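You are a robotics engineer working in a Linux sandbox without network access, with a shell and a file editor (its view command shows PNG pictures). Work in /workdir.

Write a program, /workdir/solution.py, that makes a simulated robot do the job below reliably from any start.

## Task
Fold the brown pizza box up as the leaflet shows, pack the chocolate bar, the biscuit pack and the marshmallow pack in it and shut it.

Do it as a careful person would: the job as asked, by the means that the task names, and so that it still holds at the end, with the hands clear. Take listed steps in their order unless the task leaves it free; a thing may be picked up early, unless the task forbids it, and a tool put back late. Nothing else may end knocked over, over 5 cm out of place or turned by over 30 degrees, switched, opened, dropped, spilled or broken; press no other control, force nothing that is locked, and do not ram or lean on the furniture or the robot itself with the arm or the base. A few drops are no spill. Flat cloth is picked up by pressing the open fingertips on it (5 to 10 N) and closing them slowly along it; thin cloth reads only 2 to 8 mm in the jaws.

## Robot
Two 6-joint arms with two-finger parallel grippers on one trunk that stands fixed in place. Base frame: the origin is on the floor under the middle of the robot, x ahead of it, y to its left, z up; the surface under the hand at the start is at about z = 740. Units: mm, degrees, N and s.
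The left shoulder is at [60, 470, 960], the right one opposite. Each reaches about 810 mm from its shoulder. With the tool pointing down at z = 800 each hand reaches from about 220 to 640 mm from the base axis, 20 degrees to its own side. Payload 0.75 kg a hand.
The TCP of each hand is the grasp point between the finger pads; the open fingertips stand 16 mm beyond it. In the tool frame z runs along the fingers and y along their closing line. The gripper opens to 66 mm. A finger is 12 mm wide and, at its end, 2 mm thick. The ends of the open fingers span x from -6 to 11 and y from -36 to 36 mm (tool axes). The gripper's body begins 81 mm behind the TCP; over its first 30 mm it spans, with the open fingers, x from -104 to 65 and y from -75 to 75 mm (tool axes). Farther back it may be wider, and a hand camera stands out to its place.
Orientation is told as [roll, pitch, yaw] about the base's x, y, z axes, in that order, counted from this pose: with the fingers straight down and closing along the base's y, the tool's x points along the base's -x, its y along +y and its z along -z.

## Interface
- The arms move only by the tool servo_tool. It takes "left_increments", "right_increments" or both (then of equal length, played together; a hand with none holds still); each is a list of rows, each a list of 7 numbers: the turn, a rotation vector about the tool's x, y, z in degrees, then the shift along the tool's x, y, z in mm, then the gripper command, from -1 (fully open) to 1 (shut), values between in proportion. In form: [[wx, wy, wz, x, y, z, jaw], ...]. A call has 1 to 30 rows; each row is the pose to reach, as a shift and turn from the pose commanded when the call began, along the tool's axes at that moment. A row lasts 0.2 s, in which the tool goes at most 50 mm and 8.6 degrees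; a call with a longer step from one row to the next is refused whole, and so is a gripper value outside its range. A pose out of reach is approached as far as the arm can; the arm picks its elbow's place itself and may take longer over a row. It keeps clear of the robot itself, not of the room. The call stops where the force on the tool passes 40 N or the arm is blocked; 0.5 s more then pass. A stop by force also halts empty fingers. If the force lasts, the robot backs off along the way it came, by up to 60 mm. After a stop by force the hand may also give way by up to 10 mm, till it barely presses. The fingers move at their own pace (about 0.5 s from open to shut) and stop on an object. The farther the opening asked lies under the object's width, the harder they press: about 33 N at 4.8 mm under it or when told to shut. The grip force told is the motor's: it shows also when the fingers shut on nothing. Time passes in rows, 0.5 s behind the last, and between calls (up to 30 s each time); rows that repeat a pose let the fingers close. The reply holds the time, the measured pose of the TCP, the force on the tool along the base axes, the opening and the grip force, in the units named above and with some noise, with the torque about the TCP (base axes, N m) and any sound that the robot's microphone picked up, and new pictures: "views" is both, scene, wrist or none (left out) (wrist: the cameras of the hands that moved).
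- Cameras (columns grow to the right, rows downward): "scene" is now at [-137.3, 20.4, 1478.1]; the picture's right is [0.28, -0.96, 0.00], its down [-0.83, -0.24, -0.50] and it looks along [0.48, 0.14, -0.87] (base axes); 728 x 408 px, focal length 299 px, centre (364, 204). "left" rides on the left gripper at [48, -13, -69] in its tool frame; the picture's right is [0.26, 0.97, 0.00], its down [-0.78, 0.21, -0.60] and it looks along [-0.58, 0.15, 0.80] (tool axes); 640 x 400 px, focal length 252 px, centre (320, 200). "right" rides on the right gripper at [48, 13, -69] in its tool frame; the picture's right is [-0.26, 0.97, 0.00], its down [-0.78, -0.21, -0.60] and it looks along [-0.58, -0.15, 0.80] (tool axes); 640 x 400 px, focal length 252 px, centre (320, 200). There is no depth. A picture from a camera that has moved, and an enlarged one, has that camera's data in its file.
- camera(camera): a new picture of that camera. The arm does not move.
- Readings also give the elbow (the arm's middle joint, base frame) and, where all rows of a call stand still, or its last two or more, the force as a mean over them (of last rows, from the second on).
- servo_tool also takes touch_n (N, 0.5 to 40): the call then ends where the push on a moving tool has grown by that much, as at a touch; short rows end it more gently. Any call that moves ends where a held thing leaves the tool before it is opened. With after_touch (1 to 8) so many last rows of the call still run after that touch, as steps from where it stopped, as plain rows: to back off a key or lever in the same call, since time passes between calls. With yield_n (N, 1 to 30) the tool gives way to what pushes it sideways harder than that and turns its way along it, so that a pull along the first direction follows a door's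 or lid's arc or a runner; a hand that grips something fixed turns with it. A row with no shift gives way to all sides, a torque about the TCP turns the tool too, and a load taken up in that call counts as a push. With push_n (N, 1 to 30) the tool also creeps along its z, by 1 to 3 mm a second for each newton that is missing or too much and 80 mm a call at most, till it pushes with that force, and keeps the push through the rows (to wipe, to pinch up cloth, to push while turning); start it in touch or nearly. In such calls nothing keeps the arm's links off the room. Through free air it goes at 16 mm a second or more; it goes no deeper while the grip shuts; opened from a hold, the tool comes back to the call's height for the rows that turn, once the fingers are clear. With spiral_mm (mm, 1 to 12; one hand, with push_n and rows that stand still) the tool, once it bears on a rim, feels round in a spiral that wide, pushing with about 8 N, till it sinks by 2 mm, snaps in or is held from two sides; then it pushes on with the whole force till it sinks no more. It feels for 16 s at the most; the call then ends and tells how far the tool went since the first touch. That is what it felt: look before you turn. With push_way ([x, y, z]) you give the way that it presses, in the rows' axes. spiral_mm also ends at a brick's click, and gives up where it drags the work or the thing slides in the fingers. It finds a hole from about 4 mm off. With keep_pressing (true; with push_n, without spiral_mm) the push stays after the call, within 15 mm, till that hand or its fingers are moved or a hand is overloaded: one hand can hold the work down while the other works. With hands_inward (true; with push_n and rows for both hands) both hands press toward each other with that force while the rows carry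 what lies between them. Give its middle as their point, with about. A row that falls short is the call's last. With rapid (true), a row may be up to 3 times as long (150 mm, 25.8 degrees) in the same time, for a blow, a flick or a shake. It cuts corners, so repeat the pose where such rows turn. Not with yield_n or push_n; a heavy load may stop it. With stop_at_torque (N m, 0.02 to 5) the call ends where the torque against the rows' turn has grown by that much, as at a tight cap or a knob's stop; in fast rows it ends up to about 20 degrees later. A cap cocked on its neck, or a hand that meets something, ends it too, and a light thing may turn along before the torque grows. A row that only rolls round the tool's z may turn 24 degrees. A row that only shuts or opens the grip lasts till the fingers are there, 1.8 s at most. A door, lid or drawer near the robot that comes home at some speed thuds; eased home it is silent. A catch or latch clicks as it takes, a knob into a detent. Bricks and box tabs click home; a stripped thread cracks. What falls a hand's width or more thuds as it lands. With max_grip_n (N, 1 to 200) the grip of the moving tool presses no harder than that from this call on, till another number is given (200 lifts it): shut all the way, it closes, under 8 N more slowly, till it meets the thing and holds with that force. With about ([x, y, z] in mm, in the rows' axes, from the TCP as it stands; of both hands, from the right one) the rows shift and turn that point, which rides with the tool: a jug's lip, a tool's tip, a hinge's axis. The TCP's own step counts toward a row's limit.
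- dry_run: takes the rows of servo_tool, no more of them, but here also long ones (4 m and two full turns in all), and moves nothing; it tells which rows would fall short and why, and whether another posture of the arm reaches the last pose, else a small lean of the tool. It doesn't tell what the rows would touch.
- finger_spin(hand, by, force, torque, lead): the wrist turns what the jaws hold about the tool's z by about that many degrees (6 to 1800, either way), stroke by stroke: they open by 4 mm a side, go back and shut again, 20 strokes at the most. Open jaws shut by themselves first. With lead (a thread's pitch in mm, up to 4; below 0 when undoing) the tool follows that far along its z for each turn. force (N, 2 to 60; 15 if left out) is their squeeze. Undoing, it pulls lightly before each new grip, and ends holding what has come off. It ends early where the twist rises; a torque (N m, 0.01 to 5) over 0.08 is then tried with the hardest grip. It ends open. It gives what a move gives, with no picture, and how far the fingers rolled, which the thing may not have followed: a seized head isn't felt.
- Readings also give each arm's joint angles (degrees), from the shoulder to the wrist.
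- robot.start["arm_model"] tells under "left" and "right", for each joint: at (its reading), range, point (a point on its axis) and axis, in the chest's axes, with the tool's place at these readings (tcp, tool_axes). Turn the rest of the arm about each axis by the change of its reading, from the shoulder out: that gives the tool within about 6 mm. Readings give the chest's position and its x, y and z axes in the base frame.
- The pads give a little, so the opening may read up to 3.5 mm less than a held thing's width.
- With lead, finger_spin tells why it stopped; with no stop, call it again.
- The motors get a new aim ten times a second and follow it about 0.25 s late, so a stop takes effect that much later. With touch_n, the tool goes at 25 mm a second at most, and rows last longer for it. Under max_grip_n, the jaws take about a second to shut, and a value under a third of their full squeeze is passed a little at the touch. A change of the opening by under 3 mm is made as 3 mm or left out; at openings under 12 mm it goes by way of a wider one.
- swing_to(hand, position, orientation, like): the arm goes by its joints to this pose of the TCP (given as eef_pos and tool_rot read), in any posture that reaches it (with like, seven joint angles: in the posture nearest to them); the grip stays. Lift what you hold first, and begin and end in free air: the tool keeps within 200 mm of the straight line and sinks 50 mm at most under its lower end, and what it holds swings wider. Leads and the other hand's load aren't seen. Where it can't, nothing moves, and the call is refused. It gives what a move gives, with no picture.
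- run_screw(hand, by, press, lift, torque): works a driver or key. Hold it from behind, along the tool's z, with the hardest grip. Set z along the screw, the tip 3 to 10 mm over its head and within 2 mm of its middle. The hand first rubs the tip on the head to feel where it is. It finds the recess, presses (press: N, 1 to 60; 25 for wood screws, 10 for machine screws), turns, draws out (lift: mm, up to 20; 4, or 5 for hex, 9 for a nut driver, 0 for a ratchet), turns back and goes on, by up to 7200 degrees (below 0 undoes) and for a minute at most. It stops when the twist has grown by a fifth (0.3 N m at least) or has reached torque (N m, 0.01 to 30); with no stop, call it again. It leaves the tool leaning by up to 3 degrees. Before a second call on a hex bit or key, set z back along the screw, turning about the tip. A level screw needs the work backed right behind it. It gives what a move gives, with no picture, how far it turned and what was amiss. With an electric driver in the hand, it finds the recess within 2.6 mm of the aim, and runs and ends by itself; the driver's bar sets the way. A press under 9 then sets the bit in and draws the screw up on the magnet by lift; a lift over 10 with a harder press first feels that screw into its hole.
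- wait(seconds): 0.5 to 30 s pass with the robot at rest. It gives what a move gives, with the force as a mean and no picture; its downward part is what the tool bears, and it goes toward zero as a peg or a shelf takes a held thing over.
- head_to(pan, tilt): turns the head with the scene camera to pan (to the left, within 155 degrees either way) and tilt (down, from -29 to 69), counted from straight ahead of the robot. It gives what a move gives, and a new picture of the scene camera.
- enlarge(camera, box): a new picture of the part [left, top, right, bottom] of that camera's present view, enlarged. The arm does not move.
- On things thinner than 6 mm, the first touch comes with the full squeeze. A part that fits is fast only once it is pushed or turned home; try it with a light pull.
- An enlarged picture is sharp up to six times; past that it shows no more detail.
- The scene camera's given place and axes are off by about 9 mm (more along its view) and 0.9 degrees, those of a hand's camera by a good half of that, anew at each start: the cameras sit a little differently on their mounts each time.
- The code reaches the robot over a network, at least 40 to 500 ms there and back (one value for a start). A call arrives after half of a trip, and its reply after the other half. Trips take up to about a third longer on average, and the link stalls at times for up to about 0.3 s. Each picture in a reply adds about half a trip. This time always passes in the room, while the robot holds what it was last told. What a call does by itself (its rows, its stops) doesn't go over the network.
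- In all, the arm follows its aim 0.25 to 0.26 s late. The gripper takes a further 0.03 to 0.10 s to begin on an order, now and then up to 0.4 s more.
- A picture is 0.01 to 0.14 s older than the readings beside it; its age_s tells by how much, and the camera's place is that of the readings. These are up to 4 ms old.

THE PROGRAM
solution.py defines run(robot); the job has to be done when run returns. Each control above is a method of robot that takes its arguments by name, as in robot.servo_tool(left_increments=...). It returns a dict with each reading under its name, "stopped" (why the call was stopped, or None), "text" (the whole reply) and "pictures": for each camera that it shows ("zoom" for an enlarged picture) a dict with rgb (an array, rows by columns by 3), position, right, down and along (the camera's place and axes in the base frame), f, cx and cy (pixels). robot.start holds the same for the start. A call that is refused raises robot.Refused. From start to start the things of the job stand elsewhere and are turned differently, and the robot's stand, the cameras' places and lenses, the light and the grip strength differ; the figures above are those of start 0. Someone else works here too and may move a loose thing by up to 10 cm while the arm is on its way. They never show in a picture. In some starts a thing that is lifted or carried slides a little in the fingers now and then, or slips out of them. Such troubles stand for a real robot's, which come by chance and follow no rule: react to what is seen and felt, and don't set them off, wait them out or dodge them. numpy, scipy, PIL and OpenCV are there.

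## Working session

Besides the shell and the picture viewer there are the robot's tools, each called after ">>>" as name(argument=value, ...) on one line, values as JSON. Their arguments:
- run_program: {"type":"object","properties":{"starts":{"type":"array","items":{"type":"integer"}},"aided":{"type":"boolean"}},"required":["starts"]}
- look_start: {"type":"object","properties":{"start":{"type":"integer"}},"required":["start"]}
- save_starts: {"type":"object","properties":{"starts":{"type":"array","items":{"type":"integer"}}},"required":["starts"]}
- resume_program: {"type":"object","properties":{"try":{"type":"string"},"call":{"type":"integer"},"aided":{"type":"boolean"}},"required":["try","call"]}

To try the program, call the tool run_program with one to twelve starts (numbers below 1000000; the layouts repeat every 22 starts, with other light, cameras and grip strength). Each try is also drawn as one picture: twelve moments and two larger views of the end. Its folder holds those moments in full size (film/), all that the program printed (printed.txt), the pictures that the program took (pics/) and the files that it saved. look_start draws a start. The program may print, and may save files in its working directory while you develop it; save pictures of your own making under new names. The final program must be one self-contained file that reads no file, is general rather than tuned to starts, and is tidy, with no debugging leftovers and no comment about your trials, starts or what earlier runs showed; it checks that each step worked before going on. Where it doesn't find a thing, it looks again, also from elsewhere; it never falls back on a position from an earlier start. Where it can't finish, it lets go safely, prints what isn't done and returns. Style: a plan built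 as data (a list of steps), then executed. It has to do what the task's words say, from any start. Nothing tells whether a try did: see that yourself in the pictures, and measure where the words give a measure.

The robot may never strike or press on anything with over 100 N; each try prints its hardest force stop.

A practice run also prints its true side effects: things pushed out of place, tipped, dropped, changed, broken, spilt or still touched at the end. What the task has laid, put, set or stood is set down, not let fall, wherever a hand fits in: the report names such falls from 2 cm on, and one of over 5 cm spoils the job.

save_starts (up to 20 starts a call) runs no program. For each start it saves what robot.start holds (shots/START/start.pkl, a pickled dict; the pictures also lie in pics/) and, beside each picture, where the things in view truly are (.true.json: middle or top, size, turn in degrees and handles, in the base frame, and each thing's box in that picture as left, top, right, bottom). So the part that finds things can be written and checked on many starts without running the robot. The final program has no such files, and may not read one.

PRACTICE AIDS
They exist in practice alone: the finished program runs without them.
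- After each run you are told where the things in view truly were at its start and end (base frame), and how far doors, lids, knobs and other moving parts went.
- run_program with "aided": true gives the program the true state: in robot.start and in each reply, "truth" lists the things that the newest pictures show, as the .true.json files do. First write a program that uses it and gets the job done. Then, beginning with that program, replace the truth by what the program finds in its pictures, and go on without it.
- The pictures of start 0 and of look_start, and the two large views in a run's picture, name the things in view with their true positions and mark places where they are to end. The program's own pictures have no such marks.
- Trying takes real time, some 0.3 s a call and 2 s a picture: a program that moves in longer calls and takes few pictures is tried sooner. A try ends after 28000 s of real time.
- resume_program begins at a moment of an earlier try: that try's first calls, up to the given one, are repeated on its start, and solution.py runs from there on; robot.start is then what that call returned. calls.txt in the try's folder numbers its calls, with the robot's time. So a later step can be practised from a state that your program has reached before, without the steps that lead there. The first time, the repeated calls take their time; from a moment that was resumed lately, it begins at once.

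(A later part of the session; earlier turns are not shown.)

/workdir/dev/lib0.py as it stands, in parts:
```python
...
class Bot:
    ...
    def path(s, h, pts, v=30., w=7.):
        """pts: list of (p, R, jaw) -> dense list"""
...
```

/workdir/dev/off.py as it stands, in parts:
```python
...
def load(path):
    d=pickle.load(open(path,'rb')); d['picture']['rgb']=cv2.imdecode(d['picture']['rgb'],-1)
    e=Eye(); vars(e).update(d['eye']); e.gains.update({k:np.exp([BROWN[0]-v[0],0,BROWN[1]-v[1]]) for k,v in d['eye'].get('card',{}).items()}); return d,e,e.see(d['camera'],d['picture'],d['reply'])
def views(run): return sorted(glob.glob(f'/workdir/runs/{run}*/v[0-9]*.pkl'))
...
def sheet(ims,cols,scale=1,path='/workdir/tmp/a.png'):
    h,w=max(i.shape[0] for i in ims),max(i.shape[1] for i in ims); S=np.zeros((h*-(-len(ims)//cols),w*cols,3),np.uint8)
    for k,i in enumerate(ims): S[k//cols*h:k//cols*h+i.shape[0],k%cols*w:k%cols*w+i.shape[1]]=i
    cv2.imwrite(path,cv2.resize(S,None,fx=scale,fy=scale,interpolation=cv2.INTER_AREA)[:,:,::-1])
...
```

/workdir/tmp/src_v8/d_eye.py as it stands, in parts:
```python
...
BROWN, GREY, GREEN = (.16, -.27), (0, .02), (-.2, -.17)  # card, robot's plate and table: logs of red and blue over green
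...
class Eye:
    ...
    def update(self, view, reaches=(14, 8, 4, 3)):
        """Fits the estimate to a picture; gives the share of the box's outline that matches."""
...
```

```bash
cd /workdir && ./S 092 "TROUBLE|STOP|GAVE|END|arc |room|spot" 200
```

```text
# 092_start118
11 == 2 make room for the box t 37.5
12 room [414. -16. 178.] [20. 0.1] [610.5 240.4 8.4 72. ] [468.5 65.1 144. 98.4] [650.9 101.2 69.5 94.1]
12 spot [652. 328.] -13.488412072106668 128.79224699399708
25 room [414. -16. 178.] [20. 0.1] [610.4 241.1 9.5 72.7] [662.8 320.8 165.9 95.8] [650.9 101.2 69.5 94.3]
38 STOP stopped in row 3 (right hand): the force on the tool passed its limit at 46 N (the readings are from after the stop); th
522 arc [87. 4.]
535 TROUBLE perform pack transfer pick_up close_look <run_path>.Failed: the chocolate bar is no longer where it was
629 END t 1570.2
# 092_start203
11 == 2 make room for the box t 33.7
12 room [418. -44. 182.] [0. 0.] [276. 256. 71.7 73.8] [447.5 403.9 98.8 91.9] [428.3 247. 174. 91.5]
297 STOP stopped in row 30 (left hand): the held thing left the tool; the commanded pose is now the measured one
311 STOP stopped in row 4 (right hand): the force on the tool passed its limit at 42 N (the readings are from after the stop); th
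311 TROUBLE perform roll_inner lock_tabs press move <run_path>.Stopped: a move ended early: stopped in row 4 (right hand): the force on the tool passed its limit at 42 N (the readings are from after t
497 arc [87. 4.]
510 TROUBLE perform pack transfer pick_up close_look <run_path>.Failed: the chocolate bar is no longer where it was
592 END t 1315.2
# 092_start206
11 == 2 make room for the box t 36.6
12 room [414. -24. 176.] [20. 0.3] [610.9 245.1 8.5 67.5] [468.1 67.6 144. 95.6] [653.1 106.8 69.1 90.5]
12 spot [652. 336.] -12.75405800495606 126.97611155629511
25 room [414. -16. 178.] [20. 0.1] [609.8 243.4 9.5 70.7] [661.6 335.1 168. 97. ] [654.2 104.9 68.1 89.5]
38 STOP stopped in row 4 (right hand): the force on the tool passed its limit at 42 N (the readings are from after the stop); th
55 STOP stopped in row 4 (right hand): the force on the tool passed its limit at 40 N (the readings are from after the stop); th
73 STOP stopped in row 7 (right hand): the force on the tool passed its limit at 40 N (the readings are from after the stop); th
97 TROUBLE perform drag <run_path>.Failed: the box could not be brought within reach
624 arc [80.3 3.7]
634 TROUBLE perform lift_lid <run_path>.Failed: the lid has not stayed up
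659 arc [87. 4.]
754 END t 1712.8
# 092_start209
11 == 2 make room for the box t 32.8
12 room [418. -44. 182.] [0. 0.] [264. 232. 107.5 70.3] [396.6 258.7 69.1 97. ] [572.6 265.9 162.7 93.6]
444 TROUBLE perform stand_wing stand <run_path>.Failed: the left wing does not stay upright
568 arc [87. 4.]
657 END t 1385.1
# 092_start22
11 == 2 make room for the box t 38.2
12 room [418. -44. 182.] [0. 0.] [313.7 270.2 122.8 78.6] [421.8 296.8 111.2 96.3] [526.5 348.3 77.3 90.9]
370 STOP stopped in row 13 (left hand): the force on the tool passed its limit at 45 N (the readings are from after the stop); th
370 TROUBLE perform stand_wing stand take pinch move <run_path>.Stopped: a move ended early: stopped in row 13 (left hand): the force on the tool passed its limit at 45 N (the readings are from after 
529 arc [87. 4.]
620 END t 1562.5
# 092_start24
11 == 2 make room for the box t 33.8
12 room [418. -44. 182.] [0. 0.] [258.8 293.8 107.5 54. ] [343. 284.2 78. 97.9] [508.5 265.5 111.5 92.3]
476 STOP stopped in row 10 (right hand): the held thing left the tool; the commanded pose is now the measured one
488 arc [87. 4.]
580 END t 1286.3
# 092_start30
11 == 2 make room for the box t 33.9
12 room [414. -20. 178.] [20. 0.4] [606.7 241.9 8.8 74.9] [465. 67. 145.4 95.4] [651.8 105.5 69.5 92.2]
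12 spot [652. 332.] -13.12178354133349 127.87169698876426
25 room [414. -16. 178.] [20. 0.] [609.4 243.8 8.1 70.5] [661.6 326.7 168.7 97. ] [652. 104. 69.5 92.4]
38 STOP stopped in row 4 (right hand): the force on the tool passed its limit at 40 N (the readings are from after the stop); th
55 STOP stopped in row 11 (right hand): the force on the tool passed its limit at 40 N (the readings are from after the stop); t
341 STOP stopped in row 10 (left hand): the held thing left the tool; the commanded pose is now the measured one
366 STOP stopped in row 30 (left hand): the held thing left the tool; the commanded pose is now the measured one
575 arc [80.3 3.7]
585 TROUBLE perform lift_lid <run_path>.Failed: the lid has not stayed up
606 arc [80.3 3.7]
616 TROUBLE perform lift_lid <run_path>.Failed: the lid has not stayed up
622 arc [80.3 3.7]
719 END t 1567.7
# 092_start52
11 == 2 make room for the box t 37.4
12 room [414. -20. 178.] [20. 0.1] [608.6 243.4 8.1 70.3] [467.7 65.7 143.3 96.6] [653. 104.4 68.8 85.9]
12 spot [652. 328.] -13.488412072106668 128.79224699399708
25 room [414. -20. 178.] [20. 0.1] [611.6 243.2 9.5 76.6] [663.9 322. 166.6 97.1] [653. 104.4 68.8 86.4]
505 STOP stopped in row 19 (right hand): the held thing left the tool; the commanded pose is now the measured one
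527 arc [80.3 3.7]
537 TROUBLE perform lift_lid <run_path>.Failed: the lid has not stayed up
564 arc [87. 4.]
592 STOP stopped in row 5 (left hand): the held thing left the tool; the commanded pose is now the measured one
592 TROUBLE perform pack transfer move <run_path>.Stopped: a move ended early: stopped in row 5 (left hand): the held thing left the tool; the commanded pose is now the measured one
674 END t 1614.9
# 092_start71
11 == 2 make room for the box t 34.9
12 room [418. -44. 182.] [0. 0.] [276.5 257.4 70.6 74.6] [449.4 405.2 99.6 91.7] [430.4 250.2 172.6 96.5]
517 TROUBLE perform stand_wing stand <run_path>.Failed: the right wing does not stay upright
548 arc [87. 4.]
564 STOP stopped in row 10 (left hand): the held thing left the tool; the commanded pose is now the measured one
564 TROUBLE perform pack transfer move <run_path>.Stopped: a move ended early: stopped in row 10 (left hand): the held thing left the tool; the commanded pose is now the measured one
646 END t 1466.1
# 092_start74
11 == 2 make room for the box t 33.0
12 room [414. -16. 178.] [20. 0.1] [608.8 244.5 7.8 69.1] [467. 67.8 143.3 96. ] [652. 104. 68.1 89.7]
12 spot [648. 332.] -13.207928462779106 123.97682074728664
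25 room [414. -16. 178.] [20. 0.4] [608.6 242.6 9.2 73.6] [657.5 328.9 166.6 94.3] [652. 104. 67.4 90.1]
38 STOP stopped in row 5 (right hand): the force on the tool passed its limit at 40 N (the readings are from after the stop); th
457 TROUBLE perform stand_wing stand <run_path>.Failed: the left wing does not stay upright
558 arc [80.3 3.7]
568 TROUBLE perform lift_lid <run_path>.Failed: the lid has not stayed up
590 arc [87. 4.]
685 TROUBLE perform shut <run_path>.Failed: the lid does not stay shut
734 END t 1556.2
# 092_start78
11 == 2 make room for the box t 33.6
12 room [418. -44. 182.] [0. 0.] [304.1 280.4 112.2 76.6] [525.8 269.8 98.4 98.2] [617.3 262.8 74.5 94.4]
568 arc [87. 4.]
657 END t 1393.0
# 092_start96
11 == 2 make room for the box t 35.3
12 room [414. -16. 178.] [20. 0.1] [609.7 241.9 7.4 77.3] [466.2 66.1 144. 98.4] [653.1 105. 67.8 86.2]
12 spot [652. 332.] -13.12178354133349 127.87169698876426
25 room [414. -20. 178.] [20. 0.4] [609.8 242.6 8.1 76.9] [661.7 327.2 168. 95. ] [651.6 103.9 68.1 85.8]
38 STOP stopped in row 4 (right hand): the force on the tool passed its limit at 40 N (the readings are from after the stop); th
55 STOP stopped in row 4 (right hand): the force on the tool passed its limit at 40 N (the readings are from after the stop); th
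305 STOP stopped in row 30 (left hand): the held thing left the tool; the commanded pose is now the measured one
520 arc [80.3 3.7]
530 TROUBLE perform lift_lid <run_path>.Failed: the lid has not stayed up
558 arc [87. 4.]
598 TROUBLE perform pack <run_path>.Failed: the marshmallow pack is not to be seen in the box
605 TROUBLE perform pack transfer pick_up go_over move <run_path>.Stopped: a move ended early: left hand out of reach, approached as far as the arm can: row 27 (row 27: the arm would meet the robot's 
613 TROUBLE perform pack transfer pick_up go_over move <run_path>.Stopped: a move ended early: left hand out of reach, approached as far as the arm can: row 25 (row 25: the arm would meet the robot's 
615 GAVE UP
615 END t 1392.0
```

View /workdir/runs/092_start96/film.png

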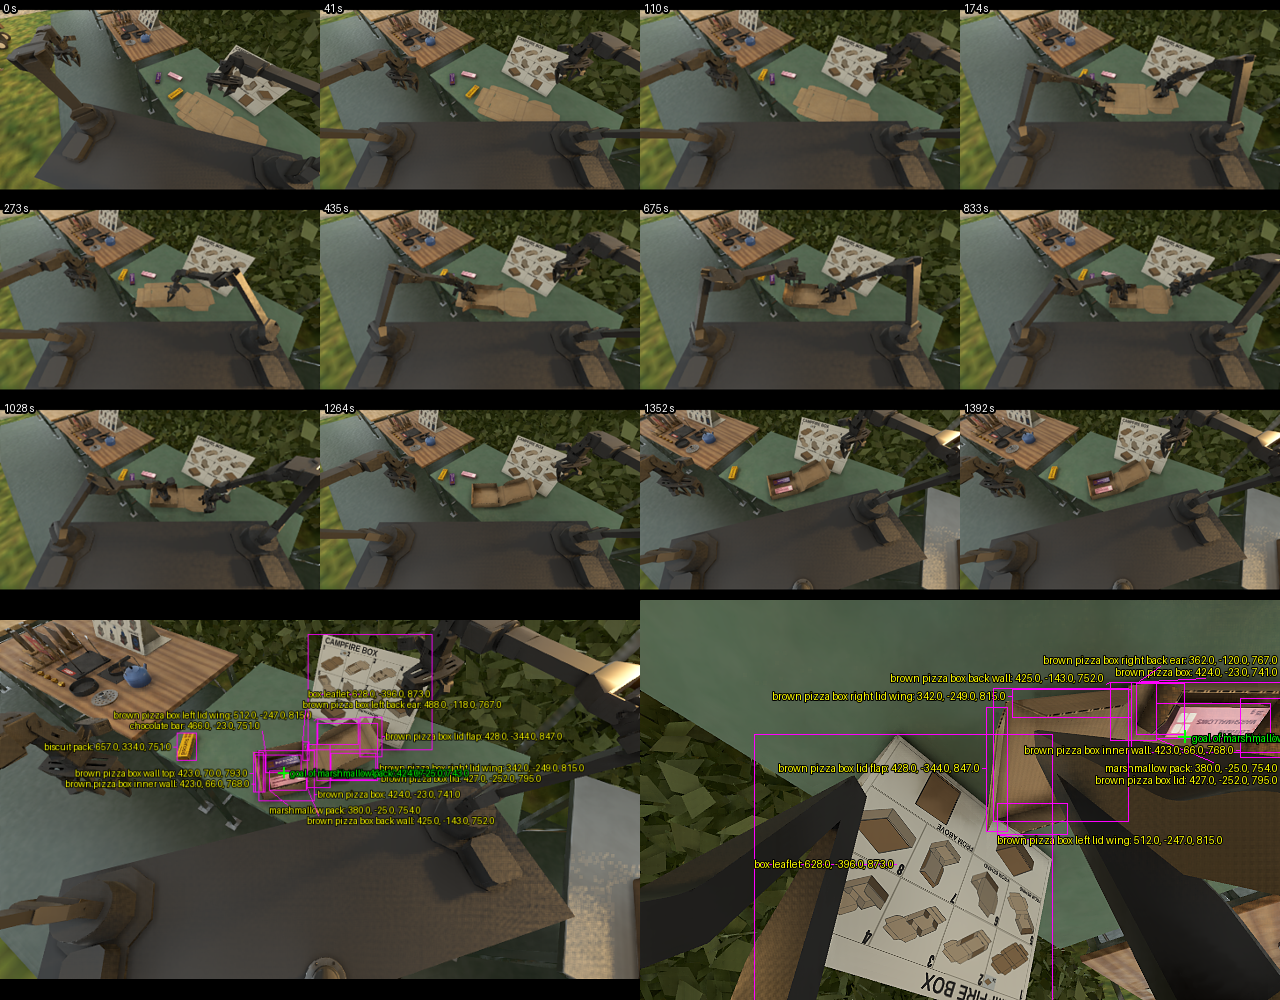

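```bash
cd /workdir && ./L 092_start96 565 616 170 | grep -v "^[0-9]* exc"; ./S 092 "inside" 80 | paste -sd' ' | sed 's/# /\n/g; s/ pack//g; s/inside //g; s/chocolate bar/C/g; s/biscuit/B/g; s/marshmallow/M/g'
```

```text
565 left r [89 175 149] [59 178 145] F [0 0 -4] w 30.3 g 0.0 rw 96.0 back 23.9 lid 1.5
568 ck14 box [417.5 -29.4 180.5] 0.77 [422.0, -23.0, 742.0] 181.0 0 back 22~1/24 lid -1~1/-3 flap 52~0/51 rbe 85~2/84 rw 96~1/96 lbe 86~0/85 lw 96~1/96
568 == 15 pack the chocolate bar t 1260.9
568 station [418. -40. 180.] [417.5 -29.4 180.5] [0. 0.]
568 inside chocolate bar [322.7 567.6] 0.0
569 pack chocolate bar [608.9 240.7 7.7] 0.79 [606. 248. -171.]
569 grasp (25, 1) 1.17
570 near [604. 240.1 8.7] 0.88 [606. 248. -171.]
571 near [602.4 240.4 8.4] 0.9 [606. 248. -171.]
573 gripped l [-192 -248 4] [-186 -288 4] F [4 -1 1] w 39.9 g 6.3
574 above l [-22 0 106] [-62 0 106] F [7 -8 -1] w 39.9 g 6.1
575 poor hand fit 0.21
577 down l [-23 4 8] [-63 4 9] F [8 -8 4] w 39.9 g 6.2
580 packed [-42. 1.7 10. ] -90.0 0
580 inside chocolate bar [-42.5 0.6] 0.62
580 ck15 box [420. -29.4 180.1] 0.77 [424.0, -23.0, 741.0] 181.0 0 back 22~1/24 lid -1~1/-3 flap 52~0/51 rbe 85~2/84 rw 96~1/96 lbe 86~0/85 lw 96~0/96
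580 == 16 pack the biscuit pack t 1294.5
580 inside biscuit pack [-8. -66.5] 0.86
580 ck16 box [420. -29.4 180.1] 0.77 [424.0, -23.0, 741.0] 181.0 0 back 22~1/24 lid -1~1/-3 flap 52~0/51 rbe 85~2/84 rw 96~1/96 lbe 86~0/85 lw 96~0/96
580 == 17 pack the marshmallow pack t 1294.5
580 inside marshmallow pack [-41.8 -9. ] 0.13
581 pack marshmallow pack [651.9 103.2 70.2] 0.87 [650. 111. -110.]
581 grasp (30, -1) 2.76
582 near [648. 102.9 249.8] 0.89 [650. 111. -110.]
583 on top l [-220 -114 22] [-241 -148 22] F [7 -4 3] w 40.8 g 0.1
583 [2.2 -0.9 5.3]
585 drawn l [-129 -169 22] [-150 -204 22] F [-5 4 0] w 40.8 g 0.0
585 [4.4 -3.5 4.8] [559. 165. -111.]
587 pack marshmallow pack [558.8 157.3 68.5] 0.83 [559. 165. -111.]
587 grasp (20, -1) 1.17
588 near [556.7 157.5 249.2] 0.84 [559. 165. -111.]
589 near [556.7 157.5 249.2] 0.83 [559. 165. -111.]
591 gripped l [-158 -180 7] [-118 -195 7] F [8 -5 1] w 43.5 g 3.2
592 above l [27 0 103] [71 0 102] F [3 -6 0] w 43.5 g 3.1
593 poor hand fit 0.0
595 down l [23 3 14] [67 3 14] F [2 -3 1] w 43.5 g 2.9
598 packed [44. 1.2 13. ] 90.0 0
598 inside marshmallow pack [46.1 0.6] 0.38
598 TROUBLE perform pack Failed: the marshmallow pack is not to be seen in the box
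598 box [419.6 -29.3 180.1] 0.77 [424.0, -23.0, 741.0] 181.0 0 back 22~1/24 lid -1~1/-3 flap 52~0/51 rbe 85~2/84 rw 96~1/96 lbe 86~0/85 lw 96~0/96
600 inside marshmallow pack [46.2 0.4] 0.36
601 pack marshmallow pack [766.2 -76.2 2.3] -1.0 [380. -25. -89.]
602 pack marshmallow pack [713. -38.7 6.5] -1.0 [380. -25. -89.]
603 pack marshmallow pack [804.6 -96.1 16. ] -1.0 [380. -25. -89.]
604 pack marshmallow pack [131.4 347.4 81.6] 0.65 [380. -25. -89.]
604 grasp (10, -1) 3.63
605 TEXT ["left hand out of reach, approached as far as the arm can: row 27 (row 27: the arm would meet the robot's body; short by 9.0 mm and 7.0 degrees)"]
605 TROUBLE perform pack transfer pick_up go_over move Stopped: a move ended early: left hand out of reach, approached as far as the arm can: row 27 (row 27: the arm woul
605 box [419.6 -29.4 180.1] 0.77 [424.0, -23.0, 741.0] 181.0 0 back 22~1/24 lid -1~1/-3 flap 52~0/51 rbe 85~2/84 rw 96~1/96 lbe 86~0/85 lw 96~0/96
608 inside marshmallow pack [45.8 0.7] 0.36
609 pack marshmallow pack [761.5 -70.7 155.5] -1.0 [380. -25. -89.]
610 pack marshmallow pack [772.1 -112.5 -8.4] -1.0 [380. -25. -89.]
611 pack marshmallow pack [763.9 126.4 87.2] -1.0 [380. -25. -89.]
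612 pack marshmallow pack [125.5 350.8 76. ] 0.62 [380. -25. -89.]
612 grasp (15, -1) 3.89
613 TEXT ["left hand out of reach, approached as far as the arm can: row 25 (row 25: the arm would meet the robot's body; short by 9.0 mm and 8.0 degrees)"]
613 TROUBLE perform pack transfer pick_up go_over move Stopped: a move ended early: left hand out of reach, approached as far as the arm can: row 25 (row 25: the arm woul
613 box [419.6 -28.4 180.2] 0.79 [424.0, -23.0, 741.0] 181.0 0 back 22~1/24 lid -1~1/-3 flap 52~0/51 rbe 85~2/84 rw 96~1/96 lbe 86~0/85 lw 96~0/96
615 GAVE UP
615 END t 1392.0

092_start118 532 C [292.7 581.2] 0.0 538 C [293.3 580.9] 0.0 550 C [-42.4 12. ] 0.69 550 B [-70.4 -86.4] 0.29 563 B [3.1 7.2] 0.99 563 M [-42.2 13.7] 0.03 581 M [34.9 3.9] 0.51 
092_start203 507 C [328.2 559.2] 0.0 513 C [327.7 559.5] 0.0 525 C [-42.8 -1.4] 0.72 525 B [-18.7 -116.4] 0.0 538 B [0.4 -0.7] 0.77 538 M [-47.3 0.1] 0.04 550 M [35.4 3.2] 0.73 
092_start206 669 C [312.9 570.8] 0.0 681 C [-42.8 7.9] 0.65 681 B [-80.1 -90.4] 0.43 694 B [5.1 3.5] 0.99 694 M [-45.5 -3.8] 0.02 712 M [27.9 3.6] 0.53 
092_start209 578 C [319. 559.8] 0.0 591 C [-42.1 2.9] 0.78 591 B [-11.6 -108.5] -0.0 603 B [-3.7 4.3] 0.88 603 M [-48.7 4.2] 0.08 615 M [31. 3.9] 0.68 
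092_start22 539 C [310.1 565.4] 0.0 552 C [-42.2 5.3] 0.79 552 B [-47.2 -47.9] -0.05 565 B [-2.7 1.1] 0.82 565 M [-49.8 6.1] -0.0 578 M [43.7 2.3] 0.65 
092_start24 498 C [322.9 558.8] 0.0 514 C [-41.7 5.9] 0.81 514 B [-15.7 -111.3] 0.01 526 B [-3. 2.9] 0.86 526 M [-45.6 6.6] 0.04 538 M [44.1 -1.2] 0.66 
092_start30 632 C [301.7 585.2] 0.0 644 C [-42.3 2. ] 0.67 644 B [-77.7 -93.2] 0.21 657 B [8.4 3.9] 0.99 657 M [-42.9 -1.7] 0.03 675 M [33. 2.3] 0.45 
092_start52 574 C [308.2 578. ] 0.0 586 C [-44.4 3.4] 0.63 586 B [-23.8 -89.2] 0.34 595 B [-22.7 -88.1] 0.33 608 B [8.9 3.6] 0.99 608 M [-43.4 -1.5] 0.04 626 M [29.8 4.6] 0.49 
092_start71 558 C [338.2 558. ] 0.0 567 C [337.7 558.2] 0.0 579 C [-42.1 -2.9] 0.82 579 B [-10.3 -101.2] -0.12 592 B [3.3 1.7] 0.78 592 M [-42.9 -1.4] 0.01 604 M [43.2 1.7] 0.71 
092_start74 600 C [303.5 579.7] 0.0 612 C [-41.7 2.2] 0.66 612 B [-65.5 -80.1] 0.35 625 B [13. 1.8] 1.0 625 M [-37.4 2.7] 0.03 643 M [36.6 2.8] 0.49 
092_start78 578 C [314.5 558.5] 0.0 591 C [-42.2 2.6] 0.83 591 B [7.3 -115.6] 0.0 603 B [-5.1 4. ] 0.8 603 M [-50.1 3.9] 0.03 615 M [40.6 1.3] 0.69 
092_start96 568 C [322.7 567.6] 0.0 580 C [-42.5 0.6] 0.62 580 B [-8. -66.5] 0.86 580 M [-41.8 -9. ] 0.13 598 M [46.1 0.6] 0.38 600 M [46.2 0.4] 0.36 608 M [45.8 0.7] 0.36
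```

```bash
cd /workdir && sed -n 255,400p src/d_eye.py
```

```text
            start, first = x, misses(x)
            J = np.zeros((len(first), len(x)))
            for i in free:
                J[:, i] = (misses(x + .01 * np.eye(len(x))[i]) - first) / .01
            for scale in np.geomspace(reach / 2, max(reach / 6, .7), 5):
                miss = first + J @ (x - start)
                weight = (1 + (miss / scale) ** 2) ** -2 / (6.3 * scale)
                A = known + J.T @ (J * weight[:, None])
                x = x - np.linalg.solve(A, J.T @ (weight * miss) + known @ (x - prior))
        self.x, self.P = x[:-6], np.linalg.inv(A)[:-6, :-6]
        share = (abs(miss[:len(seen)]) < 1.5).sum() / max(10, view.expected)
        self.share = share  # DEV
        self.last = view, x, goal, miss[:len(seen)]  # DEV
        return share

    def calibrate(self, views):
        """Fits pictures from the two hands in turn, three times over; gives their shares, a column for each hand."""
        spread = self.P.copy()
        for k, view in enumerate(views):
            if k < 2:
                self.balance(view, self.box_hulls(), BROWN)
            view.develop(self.gains[view.camera])
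            self.update(view, (14, 8, 4, 3) if k > 1 else (36, 24, 14, 8, 4, 3))
        for order in (-1, 1):
            self.P = spread.copy()
            shares = [self.update(view) for view in views[::order]]
        return np.reshape(shares, (-1, 2))

    def flutes(self, view, name, angles):
        """The angle, among these, at which the panel's cut edge shows its flutes best; None if it shows at none."""
        ends = np.c_[CUT_EDGES[name], [CARD / 2] * 2]
        points = np.linspace(*ends, int(np.linalg.norm(ends[1] - ends[0])))
        light, x, ripple = np.log(view.smooth.sum(2)), np.r_[self.x, np.zeros(6)], []
        for x[self.index(name)] in angles:
            pose, frames = self.scene(view, x)
            uv = view.project(pose, place(frames, [NAMES.index(name)] * len(points), points))[None]
            line, seen = view.sample(light, uv)[0], view.sample(view.hidden, 2 * uv)[0] == 0
            swing = np.minimum(abs(line - cv2.blur(line, (1, 9))[:, 0]), .2)
            ripple.append((swing * seen).sum() / max(seen.sum(), 20))
        ripple = np.array(ripple)
        weight = np.maximum(ripple - .6 * ripple.max(), 0) * (abs(angles - angles[ripple.argmax()]) < 8)
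        self.ripple = ripple  # DEV
        if ripple.max() > max(.055, 4 * np.median(ripple)):
            return weight @ angles / weight.sum()

    def overlap(self, view, x):
        """How much of the box's outline, as it should be seen, is filled with card."""
        pose, frames = self.scene(view, np.r_[x, np.zeros(6)])
        return (view.tone * (view.silhouette(pose, card_hulls(frames)) > view.hidden)[::2, ::2]).sum()

    def search(self, view, names, shift):
        """Tries the box in many places and these creases at many angles, for a start from which a fit succeeds."""
        self.hide_arms(view)
        steps = [([self.index(name)], np.arange(*SWING.get(name, (-5, 125)), 5.)[:, None], 0) for name in names]
        if {'back', 'lid'} <= set(names):
            steps.insert(0, ([self.index('back'), self.index('lid')], np.mgrid[0:91:10, -10:91:10].reshape(2, -1).T, 0))
        steps += [([i], np.linspace(-span, span, 13)[:, None], 1) for i, span in zip(self.BOX, (shift, shift, shift / 4))]
        for _ in range(3):
            for i, values, relative in steps:
                tries = np.tile(self.x, (len(values) + 1, 1))
                tries[1:, i] = values + relative * self.x[i]
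                self.x = max(tries, key=lambda x: self.overlap(view, x) - view.f / 2400 * abs(x[i] - self.x[i]).sum())
        for name in names:
            self.expect(name, self.angle(name), max(5, self.doubt(name)))

    def table_map(self, view, image, height=0.):
        """A picture laid on the table, as a map."""
        return view.sample(image, view.project(self.camera(view), np.dstack([MAP, np.full(MAP.shape[:2], TABLE + height)])))

    def find_box(self, view, turns):
        """Seeks the box all over the table, folded as it is thought to be and turned by these angles; gives the fit, up to 1."""
        self.hide_arms(view)
        card = (view.redness > 0) & (view.redness < .33) & (view.blueness < -.1) & (view.blueness > -.55)
        seen = self.table_map(view, np.float32((card * 1. - (view.redness < GREEN[0] / 2)) * (view.hidden[::2, ::2] == 0)), CARD)
        lens, hulls = self.camera(view)[0] - self.box()[0] - CARD * Z, card_hulls(panel_frames(self.x[self.ANGLES]))
        best = (-np.inf,)
        for yaw in self.x[self.BOX[2]] + turns:
            shape = np.zeros((201, 201), np.uint8)
            for hull in hulls:
                rays = hull @ turn(Z * yaw).T - CARD * Z - lens
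                shadow = lens[:2] - rays[:, :2] * lens[2] / rays[:, 2:]
                cv2.fillConvexPoly(shape, cv2.convexHull(np.int32(np.round(shadow[:, ::-1] / CELL + 100))), 1)
            score = share_of(seen, 2. * shape - cv2.dilate(shape, np.ones((9, 9))))
            best = max(best, (score.max(), *MAP[np.unravel_index(score.argmax(), score.shape)], yaw))
        self.forget(self.BOX, best[1:], [20, 20, 4])
        return best[0]

    def in_sight(self, view):
        """The pixels that show neither the robot nor the box."""
        self.hide_arms(view)
        box = cv2.dilate(view.silhouette(self.camera(view), self.box_hulls()), np.ones((7, 7)))
        return (box | view.hidden)[::2, ::2] == 0

    def solid(self, view, height=0.):
        """A map with 1 wherever a thing shows on the table, other than the box."""
        return np.float32(self.table_map(view, np.float32(self.in_sight(view) & (view.redness > GREEN[0] / 2)), height) > .5)

    def bulk(self, view):
        """The same for things that are too large for a pack, as the leaflet is."""
        solid = self.solid(view)
        return solid * cv2.dilate(cv2.erode(solid, disc(18)), disc(27))

    def bare(self, view):
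        """The same for the bare table; the floor beside it is darker, or less green."""
        green = np.float32(self.in_sight(view) & (np.hypot(view.redness - GREEN[0], view.blueness - GREEN[1]) < .08))
        green, light = self.table_map(view, green) > .5, self.table_map(view, np.log(view.green))
        around = green & (np.linalg.norm(MAP - self.x[self.BOX[:2]], axis=2) < 350)
        return np.float32(green & (abs(light - np.median(light[around])) < .28))

    def pack_colour(self, view, name, inside=False):
        """For each pixel on the table or inside the tray: 1 if it has the colour of that pack, -1 if that of the ground, else 0."""
        glare = view.rgb[..., 0] > 246                  # its red is stronger than the picture tells
        red, blue = np.where(glare, .06, view.redness - BROWN[0]), view.blueness - BROWN[1]
        (low, high), (origin, B), shown = PACKS[name][1], self.box(), self.in_sight(view)
        if inside:
            ground = (abs(blue - red) < .1) & ~glare
            shown = (view.silhouette(self.camera(view), [block((-89, -89, 54), (89, 89, 54)) @ B.T + origin]) > view.hidden)[::2, ::2]
        else:
            ground = (red < -.14) & (red + blue < 0)
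        return np.float32(shown * np.where(ground, -1, (low < blue - red) & (blue - red < high) & (red > -.12)))

    def seek_pack(self, view, name, inside=False):
        """The place that has most of that pack's colour, and least around it that is not the ground: x, y, yaw."""
        own = other = self.table_map(view, np.float32(self.pack_colour(view, name, inside) > 0), 12)
        if not inside:
            own, other = own * (1 - cv2.dilate(self.bulk(view), disc(3))), self.solid(view, 12)
        best = (-np.inf,)
        for yaw in range(0, 180, 6):
            beyond = beyond_box(yaw, PACKS[name][0][:2])
            score = share_of(own, beyond < 0) - .8 * share_of(other, (beyond > 14) & (beyond < 30))
            best = max(best, (score.max(), *MAP[np.unravel_index(score.argmax(), score.shape)], yaw))
        return np.array(best[1:], float)

    def fit_pack(self, view, name, pose=None, inside=False):
        """Shifts a pack's outline till it covers most of its colour; gives the pose and how well it fits, up to 1."""
        colour, camera = self.pack_colour(view, name, inside), self.camera(view)
        pose = self.seek_pack(view, name, inside) if pose is None else pose

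        def cover(pose):
            mask = view.silhouette(camera, [pack_hull(name, pose, CARD * inside)])[::2, ::2] > 0
            return colour[mask].sum(), max((view.hidden[::2, ::2][mask] == 0).sum(), .85 * mask.sum(), 250)
        for step in (12, 8, 5, 3, 3, 2, 1, 1, .5):
            for way in (turn(Z * pose[2]) * [1, 1, .7]).T:
                pose = max((pose + k * step * way for k in (0, -1, 1)), key=lambda pose: cover(pose)[0])
        return pose, np.divide(*cover(pose))
```

```bash
cd /workdir && ls runs/092_start96 | head -20; ls runs/092_start96/pics | tail -32 | paste -sd' '; cat dev/m.py | head -30; sed -n 1,60p dev/off.py
```

```text
calls.txt
ck00.pkl
ck01.pkl
ck02.pkl
ck03.pkl
ck04.pkl
ck05.pkl
ck06.pkl
ck07.pkl
ck08.pkl
ck09.pkl
ck10.pkl
ck11.pkl
ck12.pkl
ck13.pkl
ck14.pkl
ck15.pkl
ck16.pkl
film
film.png
642_left.json 642_left.png 643_left.json 643_left.png 646_left.json 646_left.png 647_zoom.json 647_zoom.png 649_left.json 649_left.png 652_zoom.json 652_zoom.png 654_zoom.json 654_zoom.png 655_scene.json 655_scene.png 656_scene.json 656_scene.png 657_scene.json 657_scene.png 658_left.json 658_left.png 662_zoom.json 662_zoom.png 663_scene.json 663_scene.png 664_scene.json 664_scene.png 665_scene.json 665_scene.png 666_left.json 666_left.png
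"""m.py RUN COLS SCALE glob.. (globs relative to the run folder; RUN = number or number_start)"""
import sys,glob
from PIL import Image, ImageDraw
d=glob.glob(f'/workdir/runs/{sys.argv[1]}*')[0]; cols=int(sys.argv[2]); sc=float(sys.argv[3]); fs=[]
for p in sys.argv[4:]: fs+=sorted(f for f in glob.glob(f'{d}/{p}*')+glob.glob(f'{d}/*/{p}*') if f[-4:] in('.png','.jpg'))
W,H=int(640*sc),int(400*sc); im=Image.new('RGB',(W*cols,H*((len(fs)+cols-1)//cols)))
for k,f in enumerate(fs):
    i=Image.open(f).convert('RGB')
    if f.endswith('png'): i=i.point(lambda v:int(255*(v/255)**.7))
    s=min(W/i.width,H/i.height); i=i.resize((int(i.width*s),int(i.height*s)),Image.LANCZOS); ImageDraw.Draw(i).text((3,3),f.split('/')[-1][:-4],fill=(255,255,0)); im.paste(i,((k%cols)*W,(k//cols)*H))
im.save('/workdir/tmp/a.png')
"""offline vision: from off import *"""
import glob,pickle,json,sys,os,numpy as np,cv2
G={}
def reload():
    t=''.join(open(f).read() for f in sorted(glob.glob('/workdir/src/[a-f]_*.py')))+open('/workdir/dev/hooks.py').read().replace("open('log.txt', 'w')","open('/dev/null', 'w')")
    exec(compile(t,'src','exec'),G); globals().update({k:v for k,v in G.items() if not k.startswith('__')})
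reload()
def load(path):
    d=pickle.load(open(path,'rb')); d['picture']['rgb']=cv2.imdecode(d['picture']['rgb'],-1)
    e=Eye(); vars(e).update(d['eye']); e.gains.update({k:np.exp([BROWN[0]-v[0],0,BROWN[1]-v[1]]) for k,v in d['eye'].get('card',{}).items()}); return d,e,e.see(d['camera'],d['picture'],d['reply'])
def views(run): return sorted(glob.glob(f'/workdir/runs/{run}*/v[0-9]*.pkl'))
def overlay(e):
    view,x,goal,miss=e.last; im=np.uint8(255*(view.rgb/255.)**.7).copy(); pose,fr=e.scene(view,x); im[view.hidden[::2,::2]>0,2]|=64
    for i,P in OUTLINES:
        Q=np.c_[P,np.full(len(P),1.5)]@fr[0][i].T+fr[1][i]
        if ((Q-pose[0])@pose[1][:,2]>10).all(): cv2.polylines(im,[np.int32(view.project(pose,Q)*4)],True,(255,0,255),1,cv2.LINE_AA,2)
    for u,m in zip(goal,miss): cv2.circle(im,tuple(np.int32(u+.5).tolist()),1,(255,255,0) if abs(m)<1.5 else (255,0,0),-1)
    return im
def sheet(ims,cols,scale=1,path='/workdir/tmp/a.png'):
    h,w=max(i.shape[0] for i in ims),max(i.shape[1] for i in ims); S=np.zeros((h*-(-len(ims)//cols),w*cols,3),np.uint8)
    for k,i in enumerate(ims): S[k//cols*h:k//cols*h+i.shape[0],k%cols*w:k%cols*w+i.shape[1]]=i
    cv2.imwrite(path,cv2.resize(S,None,fx=scale,fy=scale,interpolation=cv2.INTER_AREA)[:,:,::-1])
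def home_reply():
    r={}
    for h in HANDS:
        R=frame(-Z,np.cross(Z,unit((HOME[h]-SHOULDER[h])*[1,1,0])))
        r.update({h+'_eef_pos':HOME[h],h+'_tool_rot':Rotation.from_matrix(R@DOWN.T).as_euler('xyz',degrees=True),h+'_grip_width':66.})
    return r
def pic(path):
    j=json.load(open(path[:-4]+'.json')); j['rgb']=cv2.imread(path)[:,:,::-1].copy(); return j
def late(path,box,zoom=None,back=25):
    """an Eye for a head picture of a final run, the tray folded"""
    e=Eye(); v=e.see('scene',pic(path),home_reply()); e.balance(v,[PLATE_HULL],GREY); e.x[Eye.BOX]=box
    for n in NAMES: e.expect(n,0 if n=='floor' else back if n=='back' else 0 if n=='lid' else 55 if n=='flap' else 90,2)
    e.forget(Eye.BOX,box,[6,6,2])
    if zoom:
        z=e.see('scene',pic(zoom),home_reply()); e.update(z,(24,14,8,4,3))
    return e,v
```

```bash
cd /workdir && ls runs/092_start96/pics | tail -70 | grep png | paste -sd' '; python3 dev/m.py 092_start96 2 1 634_zoom 652_zoom 658_left 649_left; ls runs/092_start96/v*.pkl | tail -3
```

```text
605_zoom.png 608_zoom.png 610_zoom.png 613_left.png 613_right.png 614_zoom.png 618_right.png 622_zoom.png 623_scene.png 624_left.png 625_left.png 628_left.png 629_zoom.png 631_left.png 634_zoom.png 635_scene.png 636_left.png 639_left.png 641_scene.png 642_left.png 643_left.png 646_left.png 647_zoom.png 649_left.png 652_zoom.png 654_zoom.png 655_scene.png 656_scene.png 657_scene.png 658_left.png 662_zoom.png 663_scene.png 664_scene.png 665_scene.png 666_left.png
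runs/092_start96/v598_scene.pkl
runs/092_start96/v600_scene.pkl
runs/092_start96/v608_scene.pkl
```

View /workdir/tmp/a.png

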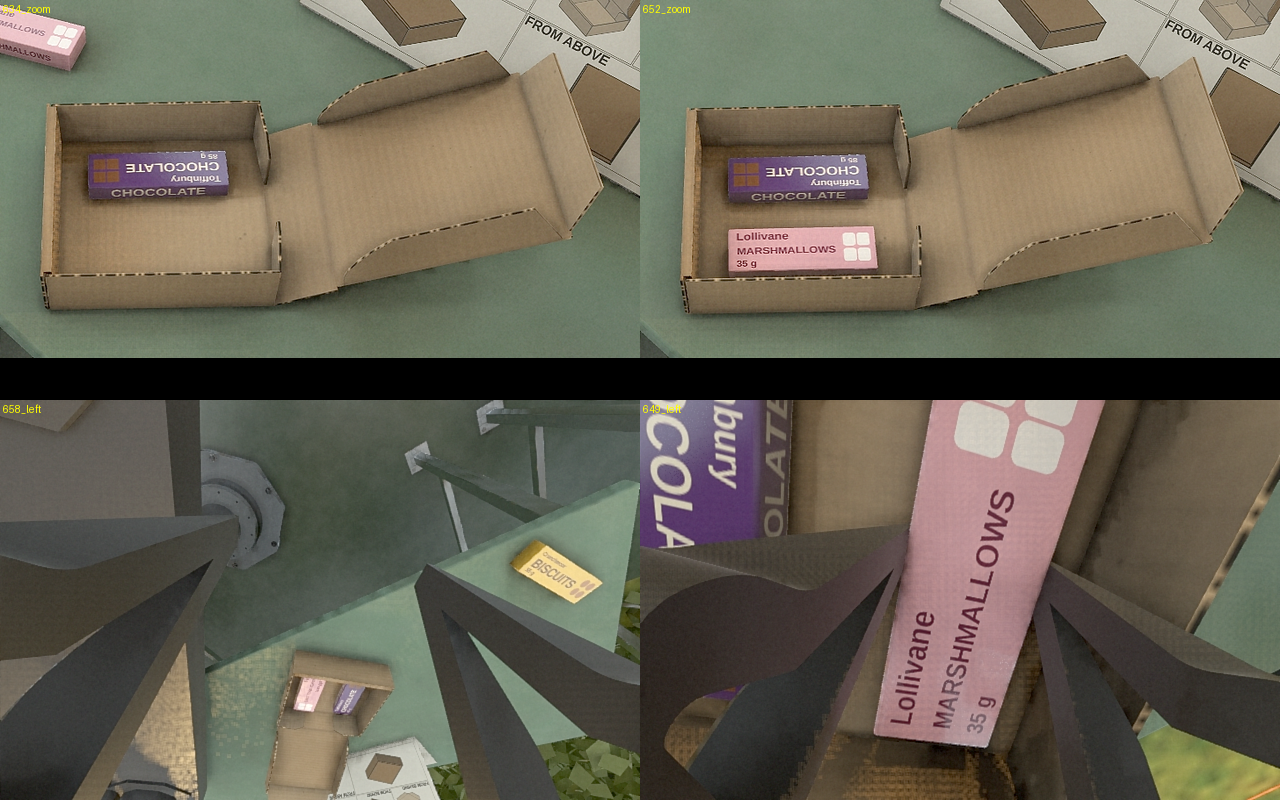

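```bash
cd /workdir && sed -n 1,125p src/d_eye.py; grep -n "PACKS" -A6 src/c_card.py | head -40; cat dev/tp.py
```

```text
# --------------------------------------------------------------------------------------------- seeing

BROWN, GREY, GREEN = (.16, -.27), (0, .02), (-.2, -.17)  # card, robot's plate and table: logs of red and blue over green
CELL = 4.
MAP = np.dstack(np.mgrid[100:900:CELL, -600:600:CELL])  # x and y of each cell in a map of the table


def disc(radius):
    return cv2.getStructuringElement(cv2.MORPH_ELLIPSE, (2 * radius + 1,) * 2)


def beyond_box(yaw, size):
    """For a patch of a map, how far each cell lies outside a turned rectangle in its middle."""
    return (abs(np.dstack(np.mgrid[-24:25, -24:25]) * CELL @ turn(Z * yaw)[:2, :2]) - np.array(size) / 2).max(2)


def cells(points):
    """Where points lie on a map: column, row."""
    return (points[..., 1::-1] - MAP[0, 0, ::-1]) / CELL


def footprint(hulls):
    """A map with 1 under these convex pieces."""
    mask = np.zeros(MAP.shape[:2], np.uint8)
    for hull in hulls:
        cv2.fillConvexPoly(mask, cv2.convexHull(np.int32(np.round(cells(hull)))), 1)
    return mask


def share_of(values, shape):
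    """For each cell of a map, the weighted mean of its values under a shape that is laid there."""
    return cv2.filter2D(values, -1, np.float32(shape / abs(shape).sum()), borderType=cv2.BORDER_CONSTANT)


class View:
    """A picture with its camera's data (a hand camera's in the tool frame) and the readings of the arms."""

    def __init__(self, camera, picture, reply, gains):
        self.camera, self.rgb = camera, np.asarray(picture['rgb'])
        self.size = np.array(self.rgb.shape[1::-1])
        self.f, self.centre = picture['f'], np.array([picture['cx'], picture['cy']]) - .5
        self.p = np.array(picture['position'], float)
        self.C = Rotation.from_matrix(np.c_[picture['right'], picture['down'], picture['along']]).as_matrix()
        self.q = {hand: joints_of(hand, *read_pose(reply, hand)) for hand in HANDS}
        self.widths = {hand: reply[hand + '_grip_width'] for hand in HANDS}
        self.open = camera in HANDS and self.widths[camera] > 65.3
        if camera in HANDS:
            p, R = read_pose(reply, camera)
            self.p, self.C = R.T @ (self.p - p), R.T @ self.C
        self.hidden = np.zeros(2 * self.size[::-1], np.uint8)
        self.develop(gains)

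    def develop(self, gains):
        self.smooth = cv2.GaussianBlur(np.float32(self.rgb * gains), (0, 0), .8) + 6
        red, self.green, blue = cv2.split(self.smooth)
        self.redness, self.blueness = np.log(red / self.green), np.log(blue / self.green)
        self.brown = 2 * red - self.green - blue
        self.tone = np.clip(np.minimum(self.redness, -.04 - self.blueness) / .08, -1, 1)    # 1 on card, -1 off it

    def project(self, pose, points):
        d = (points - pose[0]) @ pose[1]
        return self.centre + self.f * d[..., :2] / np.maximum(d[..., 2:], 1)

    def normals(self, pose, points, ways):
        uv = self.project(pose, points)
        n = (self.project(pose, points + .2 * ways) - uv)[:, ::-1] * [1, -1]
        return uv, n / (np.linalg.norm(n, axis=1)[:, None] + 1e-9)

    @staticmethod
    def sample(image, uv):
        uv = np.float32(uv)
        return cv2.remap(image, uv[..., 0], uv[..., 1], cv2.INTER_LINEAR)

    def profiles(self, image, uv, n, steps):
        line = uv[:, None] + n[:, None] * steps[:, None]
        return np.mean([self.sample(image, line + o * n[:, None, ::-1] * [1, -1]) for o in (-1.5, 0, 1.5)], 0)

    def silhouette(self, pose, hulls):
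        """Convex pieces as this camera should see them, drawn at twice the picture's size."""
        mask = np.zeros(2 * self.size[::-1], np.uint8)
        for Q in hulls:
            depth = (Q - pose[0]) @ pose[1][:, 2] - 20
            a, b = np.nonzero((depth[:, None] > 0) & (depth <= 0))
            Q = np.vstack([Q[depth > 0], Q[a] + (Q[b] - Q[a]) * (depth[a] / (depth[a] - depth[b]))[:, None]])
            if len(Q) > 2:
                cv2.fillConvexPoly(mask, cv2.convexHull(np.int32(self.project(pose, Q) * 8 + 2)), 1, shift=2)
        return mask

    def card_edges(self, pose, frames, reach):
        """Matches the outline of the blank with steps from card to table: samples, normals, places found."""
        mask, points = self.silhouette(pose, card_hulls(frames)), place(frames, EDGE_PANEL, EDGE_POINT)
        uv, n = self.normals(pose, points, place(frames, EDGE_PANEL, EDGE_POINT + EDGE_WAY) - points)

        def covered(d, mask=mask):
            at = np.clip(np.round((uv + n * d) * 2 + .5), 0, 2 * self.size - 1).astype(int)
            return mask[at[:, 1], at[:, 0]] > 0
        n *= np.where(covered(3), -1, 1)[:, None]
        seen = np.nonzero(((points - pose[0]) @ pose[1][:, 2] > 30) & (uv > 6).all(1) & (uv < self.size - 7).all(1)
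                          & covered(-2) & ~(covered(1) | covered(3) | covered(5) | covered(0, self.hidden)))[0]
        uv, n, self.expected = uv[seen], n[seen], len(seen)
        if not len(seen):
            return seen, n, uv
        steps = np.arange(-reach - 4, reach + 4.1, .5)
        tone = self.profiles(self.tone, uv, n, steps)
        total, k, rows = np.cumsum(tone, 1), np.arange(8, len(steps) - 8), np.arange(len(seen))
        score = np.minimum(total[:, k - 1] - total[:, k - 8], total[:, k] - total[:, k + 7]) / 7
        score *= (tone[:, k] > 0) & (tone[:, k + 1] <= 0)
        best = np.argmax((score > .2) * (1.5 - abs(steps[k]) / reach + .3 * score), 1)
        uv = uv + n * steps[k[best], None]
        fall = -np.diff(self.profiles(self.brown, uv, n, np.arange(-4, 3.1, .5)))
        fall = np.maximum(fall - .4 * fall.max(1)[:, None], 0) + 1e-6
        uv += n * (fall @ np.arange(-3.75, 3, .5) / fall.sum(1))[:, None]
        found = (score[rows, best] > .2) & (self.sample(self.hidden, 2 * uv[None])[0] == 0)
        return seen[found], n[found], uv[found]

    def finger_normals(self, mount):
        uv, n = self.normals(mount, FINGER_POINT, FINGER_WAY)
        return uv, n * np.sign(((uv - self.project(mount, FINGER_INSIDE)) * n).sum(1))[:, None]

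    def finger_edges(self, mount, reach=4):
        uv, n = self.finger_normals(mount)
        steps = np.arange(-reach - 1, reach + 1.1, .25)
        light = self.profiles(self.green, uv, n, steps)
        rise = light[:, 8:] - light[:, :-8]
        weight = np.maximum(rise - .6 * rise.max(1)[:, None], 0)
81:PACKS = {'chocolate bar': ((125, 40, 17), (.36, 9)), 'biscuit pack': ((125, 42, 22), (-9, .12)),
82-         'marshmallow pack': ((125, 44, 22), (.12, .36))}
83-
84-
85-def pack_hull(name, pose, height=0.):
86:    length, width, tall = PACKS[name][0]
87-    return block((-length / 2, -width / 2, 0), (length / 2, width / 2, tall)) @ turn(Z * pose[2]).T + [*pose[:2], TABLE + height]
88-
89-
90-def finger_samples():
91-    """Points on the outline of the open fingertips (tool frame), edge directions and points inside."""
92-    rows = []
import sys; sys.path.insert(0,'/workdir/dev')
from off import *
S=pickle.load(open('tmp/set.pkl','rb')); gain=float(sys.argv[1]); step=int(sys.argv[2]); good={n:[] for n in PACKS}
for s in S[::-1][::step]:
    e=Eye(); vars(e).update(s['eye']); p=dict(s['picture']); p['rgb']=np.uint8(np.clip(np.asarray(p['rgb'])*gain,0,255)); v=e.see('scene',p,s['reply'])
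    for n in PACKS:
        pose,fit=e.fit_pack(v,n); t=s['packs'].get(n); vis=0
        if t is not None:
            m=v.silhouette(e.camera(v),[pack_hull(n,t)])[::2,::2]>0; vis=e.in_sight(v)[m].mean()
        err=99 if t is None else np.linalg.norm(np.r_[pose[:2]-t[:2],wrap(2*(pose[2]-t[2]))/2])
        if err<22 and vis>.9: good[n].append((fit,err))
        if (fit>.3 and err>22) or (fit<.5 and vis>.7): print(s['tag'],n,pose,round(fit,2),t,'vis %.2f'%vis)
for n,g in good.items(): print(n,len(g),'fit',np.percentile(np.array(g)[:,0],(0,5,50)).round(2).tolist(),'err',np.percentile(np.array(g)[:,1],(50,95,100)))
```

```bash
cd /workdir && sed -n 125,175p src/d_eye.py; cat dev/tq.py | cut -c1-260; cat > tmp/t1.py <<'EOF'
import sys; sys.path.insert(0,'/workdir/dev')
from off import *
ims=[]
for f in ['runs/092_start96/v598_scene.pkl']+[views('092_start30')[i] for i in []]:
    d,e,v=load(f); e.update(v,(24,14,8,4,3))
    red,blue=v.redness-BROWN[0],v.blueness-BROWN[1]
    ims.append(v.rgb)
    for m in (red,blue,blue-red): ims.append(cv2.applyColorMap(np.uint8(np.clip(128+m*300,0,255)),cv2.COLORMAP_JET)[:,:,::-1])
    print(e.gains)
    for name,(x,y) in dict(floor=(200,240),shade=(70,180),wall=(160,135),mar=(210,268),choc=(200,160),lid=(450,170)).items():
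        x,y=int(x*728/640),int(y*728/640); print(name,v.rgb[y,x],red[y,x].round(2),blue[y,x].round(2),(blue-red)[y,x].round(2))
sheet(ims,2,.8)
EOF
python3 tmp/t1.py
```

```text
        weight = np.maximum(rise - .6 * rise.max(1)[:, None], 0)
        shift = (weight * steps[4:-4]).sum(1) / (weight.sum(1) + 1e-9)
        found = np.nonzero(rise.max(1) > 25)[0]
        return found, n[found], (uv + n * shift[:, None])[found]

    def find_fingers(self):
        """The shift of the camera on its mount at which the open fingertips are where the picture has them."""
        n = self.finger_normals((self.p, self.C))[1]
        grid = np.stack(np.meshgrid(*[np.arange(-r, r + .1) for r in (12, 11, 18)]), -1).reshape(-1, 1, 3)
        uv = self.project((self.p, self.C), FINGER_POINT - grid)
        light = np.log(self.green)
        contrast = np.clip(self.sample(light, uv + 2.5 * n) - self.sample(light, uv - 2.5 * n), -.6, .6)
        return grid[contrast.mean(1).argmax(), 0]


class Eye:
    """One running estimate, with its covariance, of all that the pictures tell.

    It holds the scene camera's error, each arm's joint offsets and camera mount, the pose of the box
    and the angle of each crease.
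    """
    ERROR = {'scene': np.arange(0, 6), 'left': np.arange(6, 18), 'right': np.arange(18, 30)}
    BOX, ANGLES = np.arange(30, 33), np.arange(33, 33 + len(NAMES))

    def __init__(self):
        arm = [1.2, .7, .7, 2, 2, 2, 4, 4, 7, .4, .4, .4]
        spread = np.array([6, 6, 12, .7, .7, .7] + 2 * arm + [.01] * (3 + len(NAMES)))
        self.x, self.P = np.zeros(len(spread)), np.diag(spread ** 2)
        self.mounted, self.limp, self.gains = set(), set(), {camera: np.ones(3) for camera in self.ERROR}
        self.carried = []

    def see(self, camera, picture, reply):
        return View(camera, picture, reply, self.gains[camera])

    def balance(self, view, hulls, colour):
        """Takes the colour cast out of a camera's pictures, by a thing whose colour is known."""
        light = np.log(view.rgb[view.silhouette(self.camera(view), hulls)[::2, ::2] > 0] + 1.)
        if len(light) > 500:
            self.gains[view.camera] = np.exp([colour[0], 0, colour[1]] - np.median(light - light[:, 1:2], 0))
            view.develop(self.gains[view.camera])

    def state(self):
        return self.x.copy(), self.P.copy(), set(self.mounted)

    def restore(self, state):
        self.x, self.P, self.mounted = (part.copy() for part in state)

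    def offsets(self, hand):
        return self.x[self.ERROR[hand][:6]]

    def box(self, x=None):
import sys; sys.path.insert(0,'/workdir/dev')
from off import *
import re
gain=float(sys.argv[1]); ins={n:[[],[]] for n in PACKS}; near={n:[] for n in PACKS}
def get(path):
    d,e,v=load(path); d['picture']['rgb']=np.uint8(np.clip(d['picture']['rgb']*gain,0,255)); return d,e,e.see(d['camera'],d['picture'],d['reply'])
for D in sorted(glob.glob('runs/08[49]_*')):
    for l in open(D+'/log.txt'):
        m=re.match(r'(\d+) inside (\w+ \w+) .* (\S+)$',l)
        if m:
            p=[p for p in sorted(glob.glob(D+'/v*_scene.pkl')) if int(p.split('/')[-1][1:4])<=int(m[1])][-1]; d,e,v=get(p); e.update(v,(24,14,8,4,3))
            fit=e.fit_pack(v,m[2],inside=True)[1]; ins[m[2]][float(m[3])>.35].append(fit)
        m=re.match(r'(\d+) near \[(.*?)\] (\S+) \[(.*)\]',l)
        if m and float(m[3])>.6:
            d,e,v=get(f'{D}/v{m[1]}_left.pkl'); old=np.array(m[2].split(),float); t=np.array(m[4].split(),float)
            n=min(PACKS,key=lambda n:np.linalg.norm(np.array(d['things'][n]['centre'][:2])-t[:2]) if n in d['things'] else 999)
            pose,fit=e.fit_pack(v,n,old+[6,-6,3]); near[n].append((fit,float(m[3]),np.linalg.norm(pose-old)))
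np.set_printoptions(precision=2)
for n in PACKS: print(n,'absent max',round(max(ins[n][0]),2),'present',np.percentile(ins[n][1],(0,10,50)),'near fit',np.percentile(np.array(near[n])[:,0],(0,10,50)),'old',np.percentile(np.array(near[n])[:,1],(0,10,50)),'shift',np.percentile(np.array(near[n])[:
{'scene': array([1. , 1. , 1.1]), 'left': array([1., 1., 1.]), 'right': array([1. , 1. , 1.1])}
floor [214 149 150] 0.16 0.33 0.18
shade [77 60 38] 0.05 -0.1 -0.14
wall [77 63 46] -0.0 0.01 0.01
mar [200 144 146] 0.13 0.34 0.2
choc [101  91 113] -0.09 0.5 0.59
lid [151 120  85] 0.03 -0.02 -0.05
```

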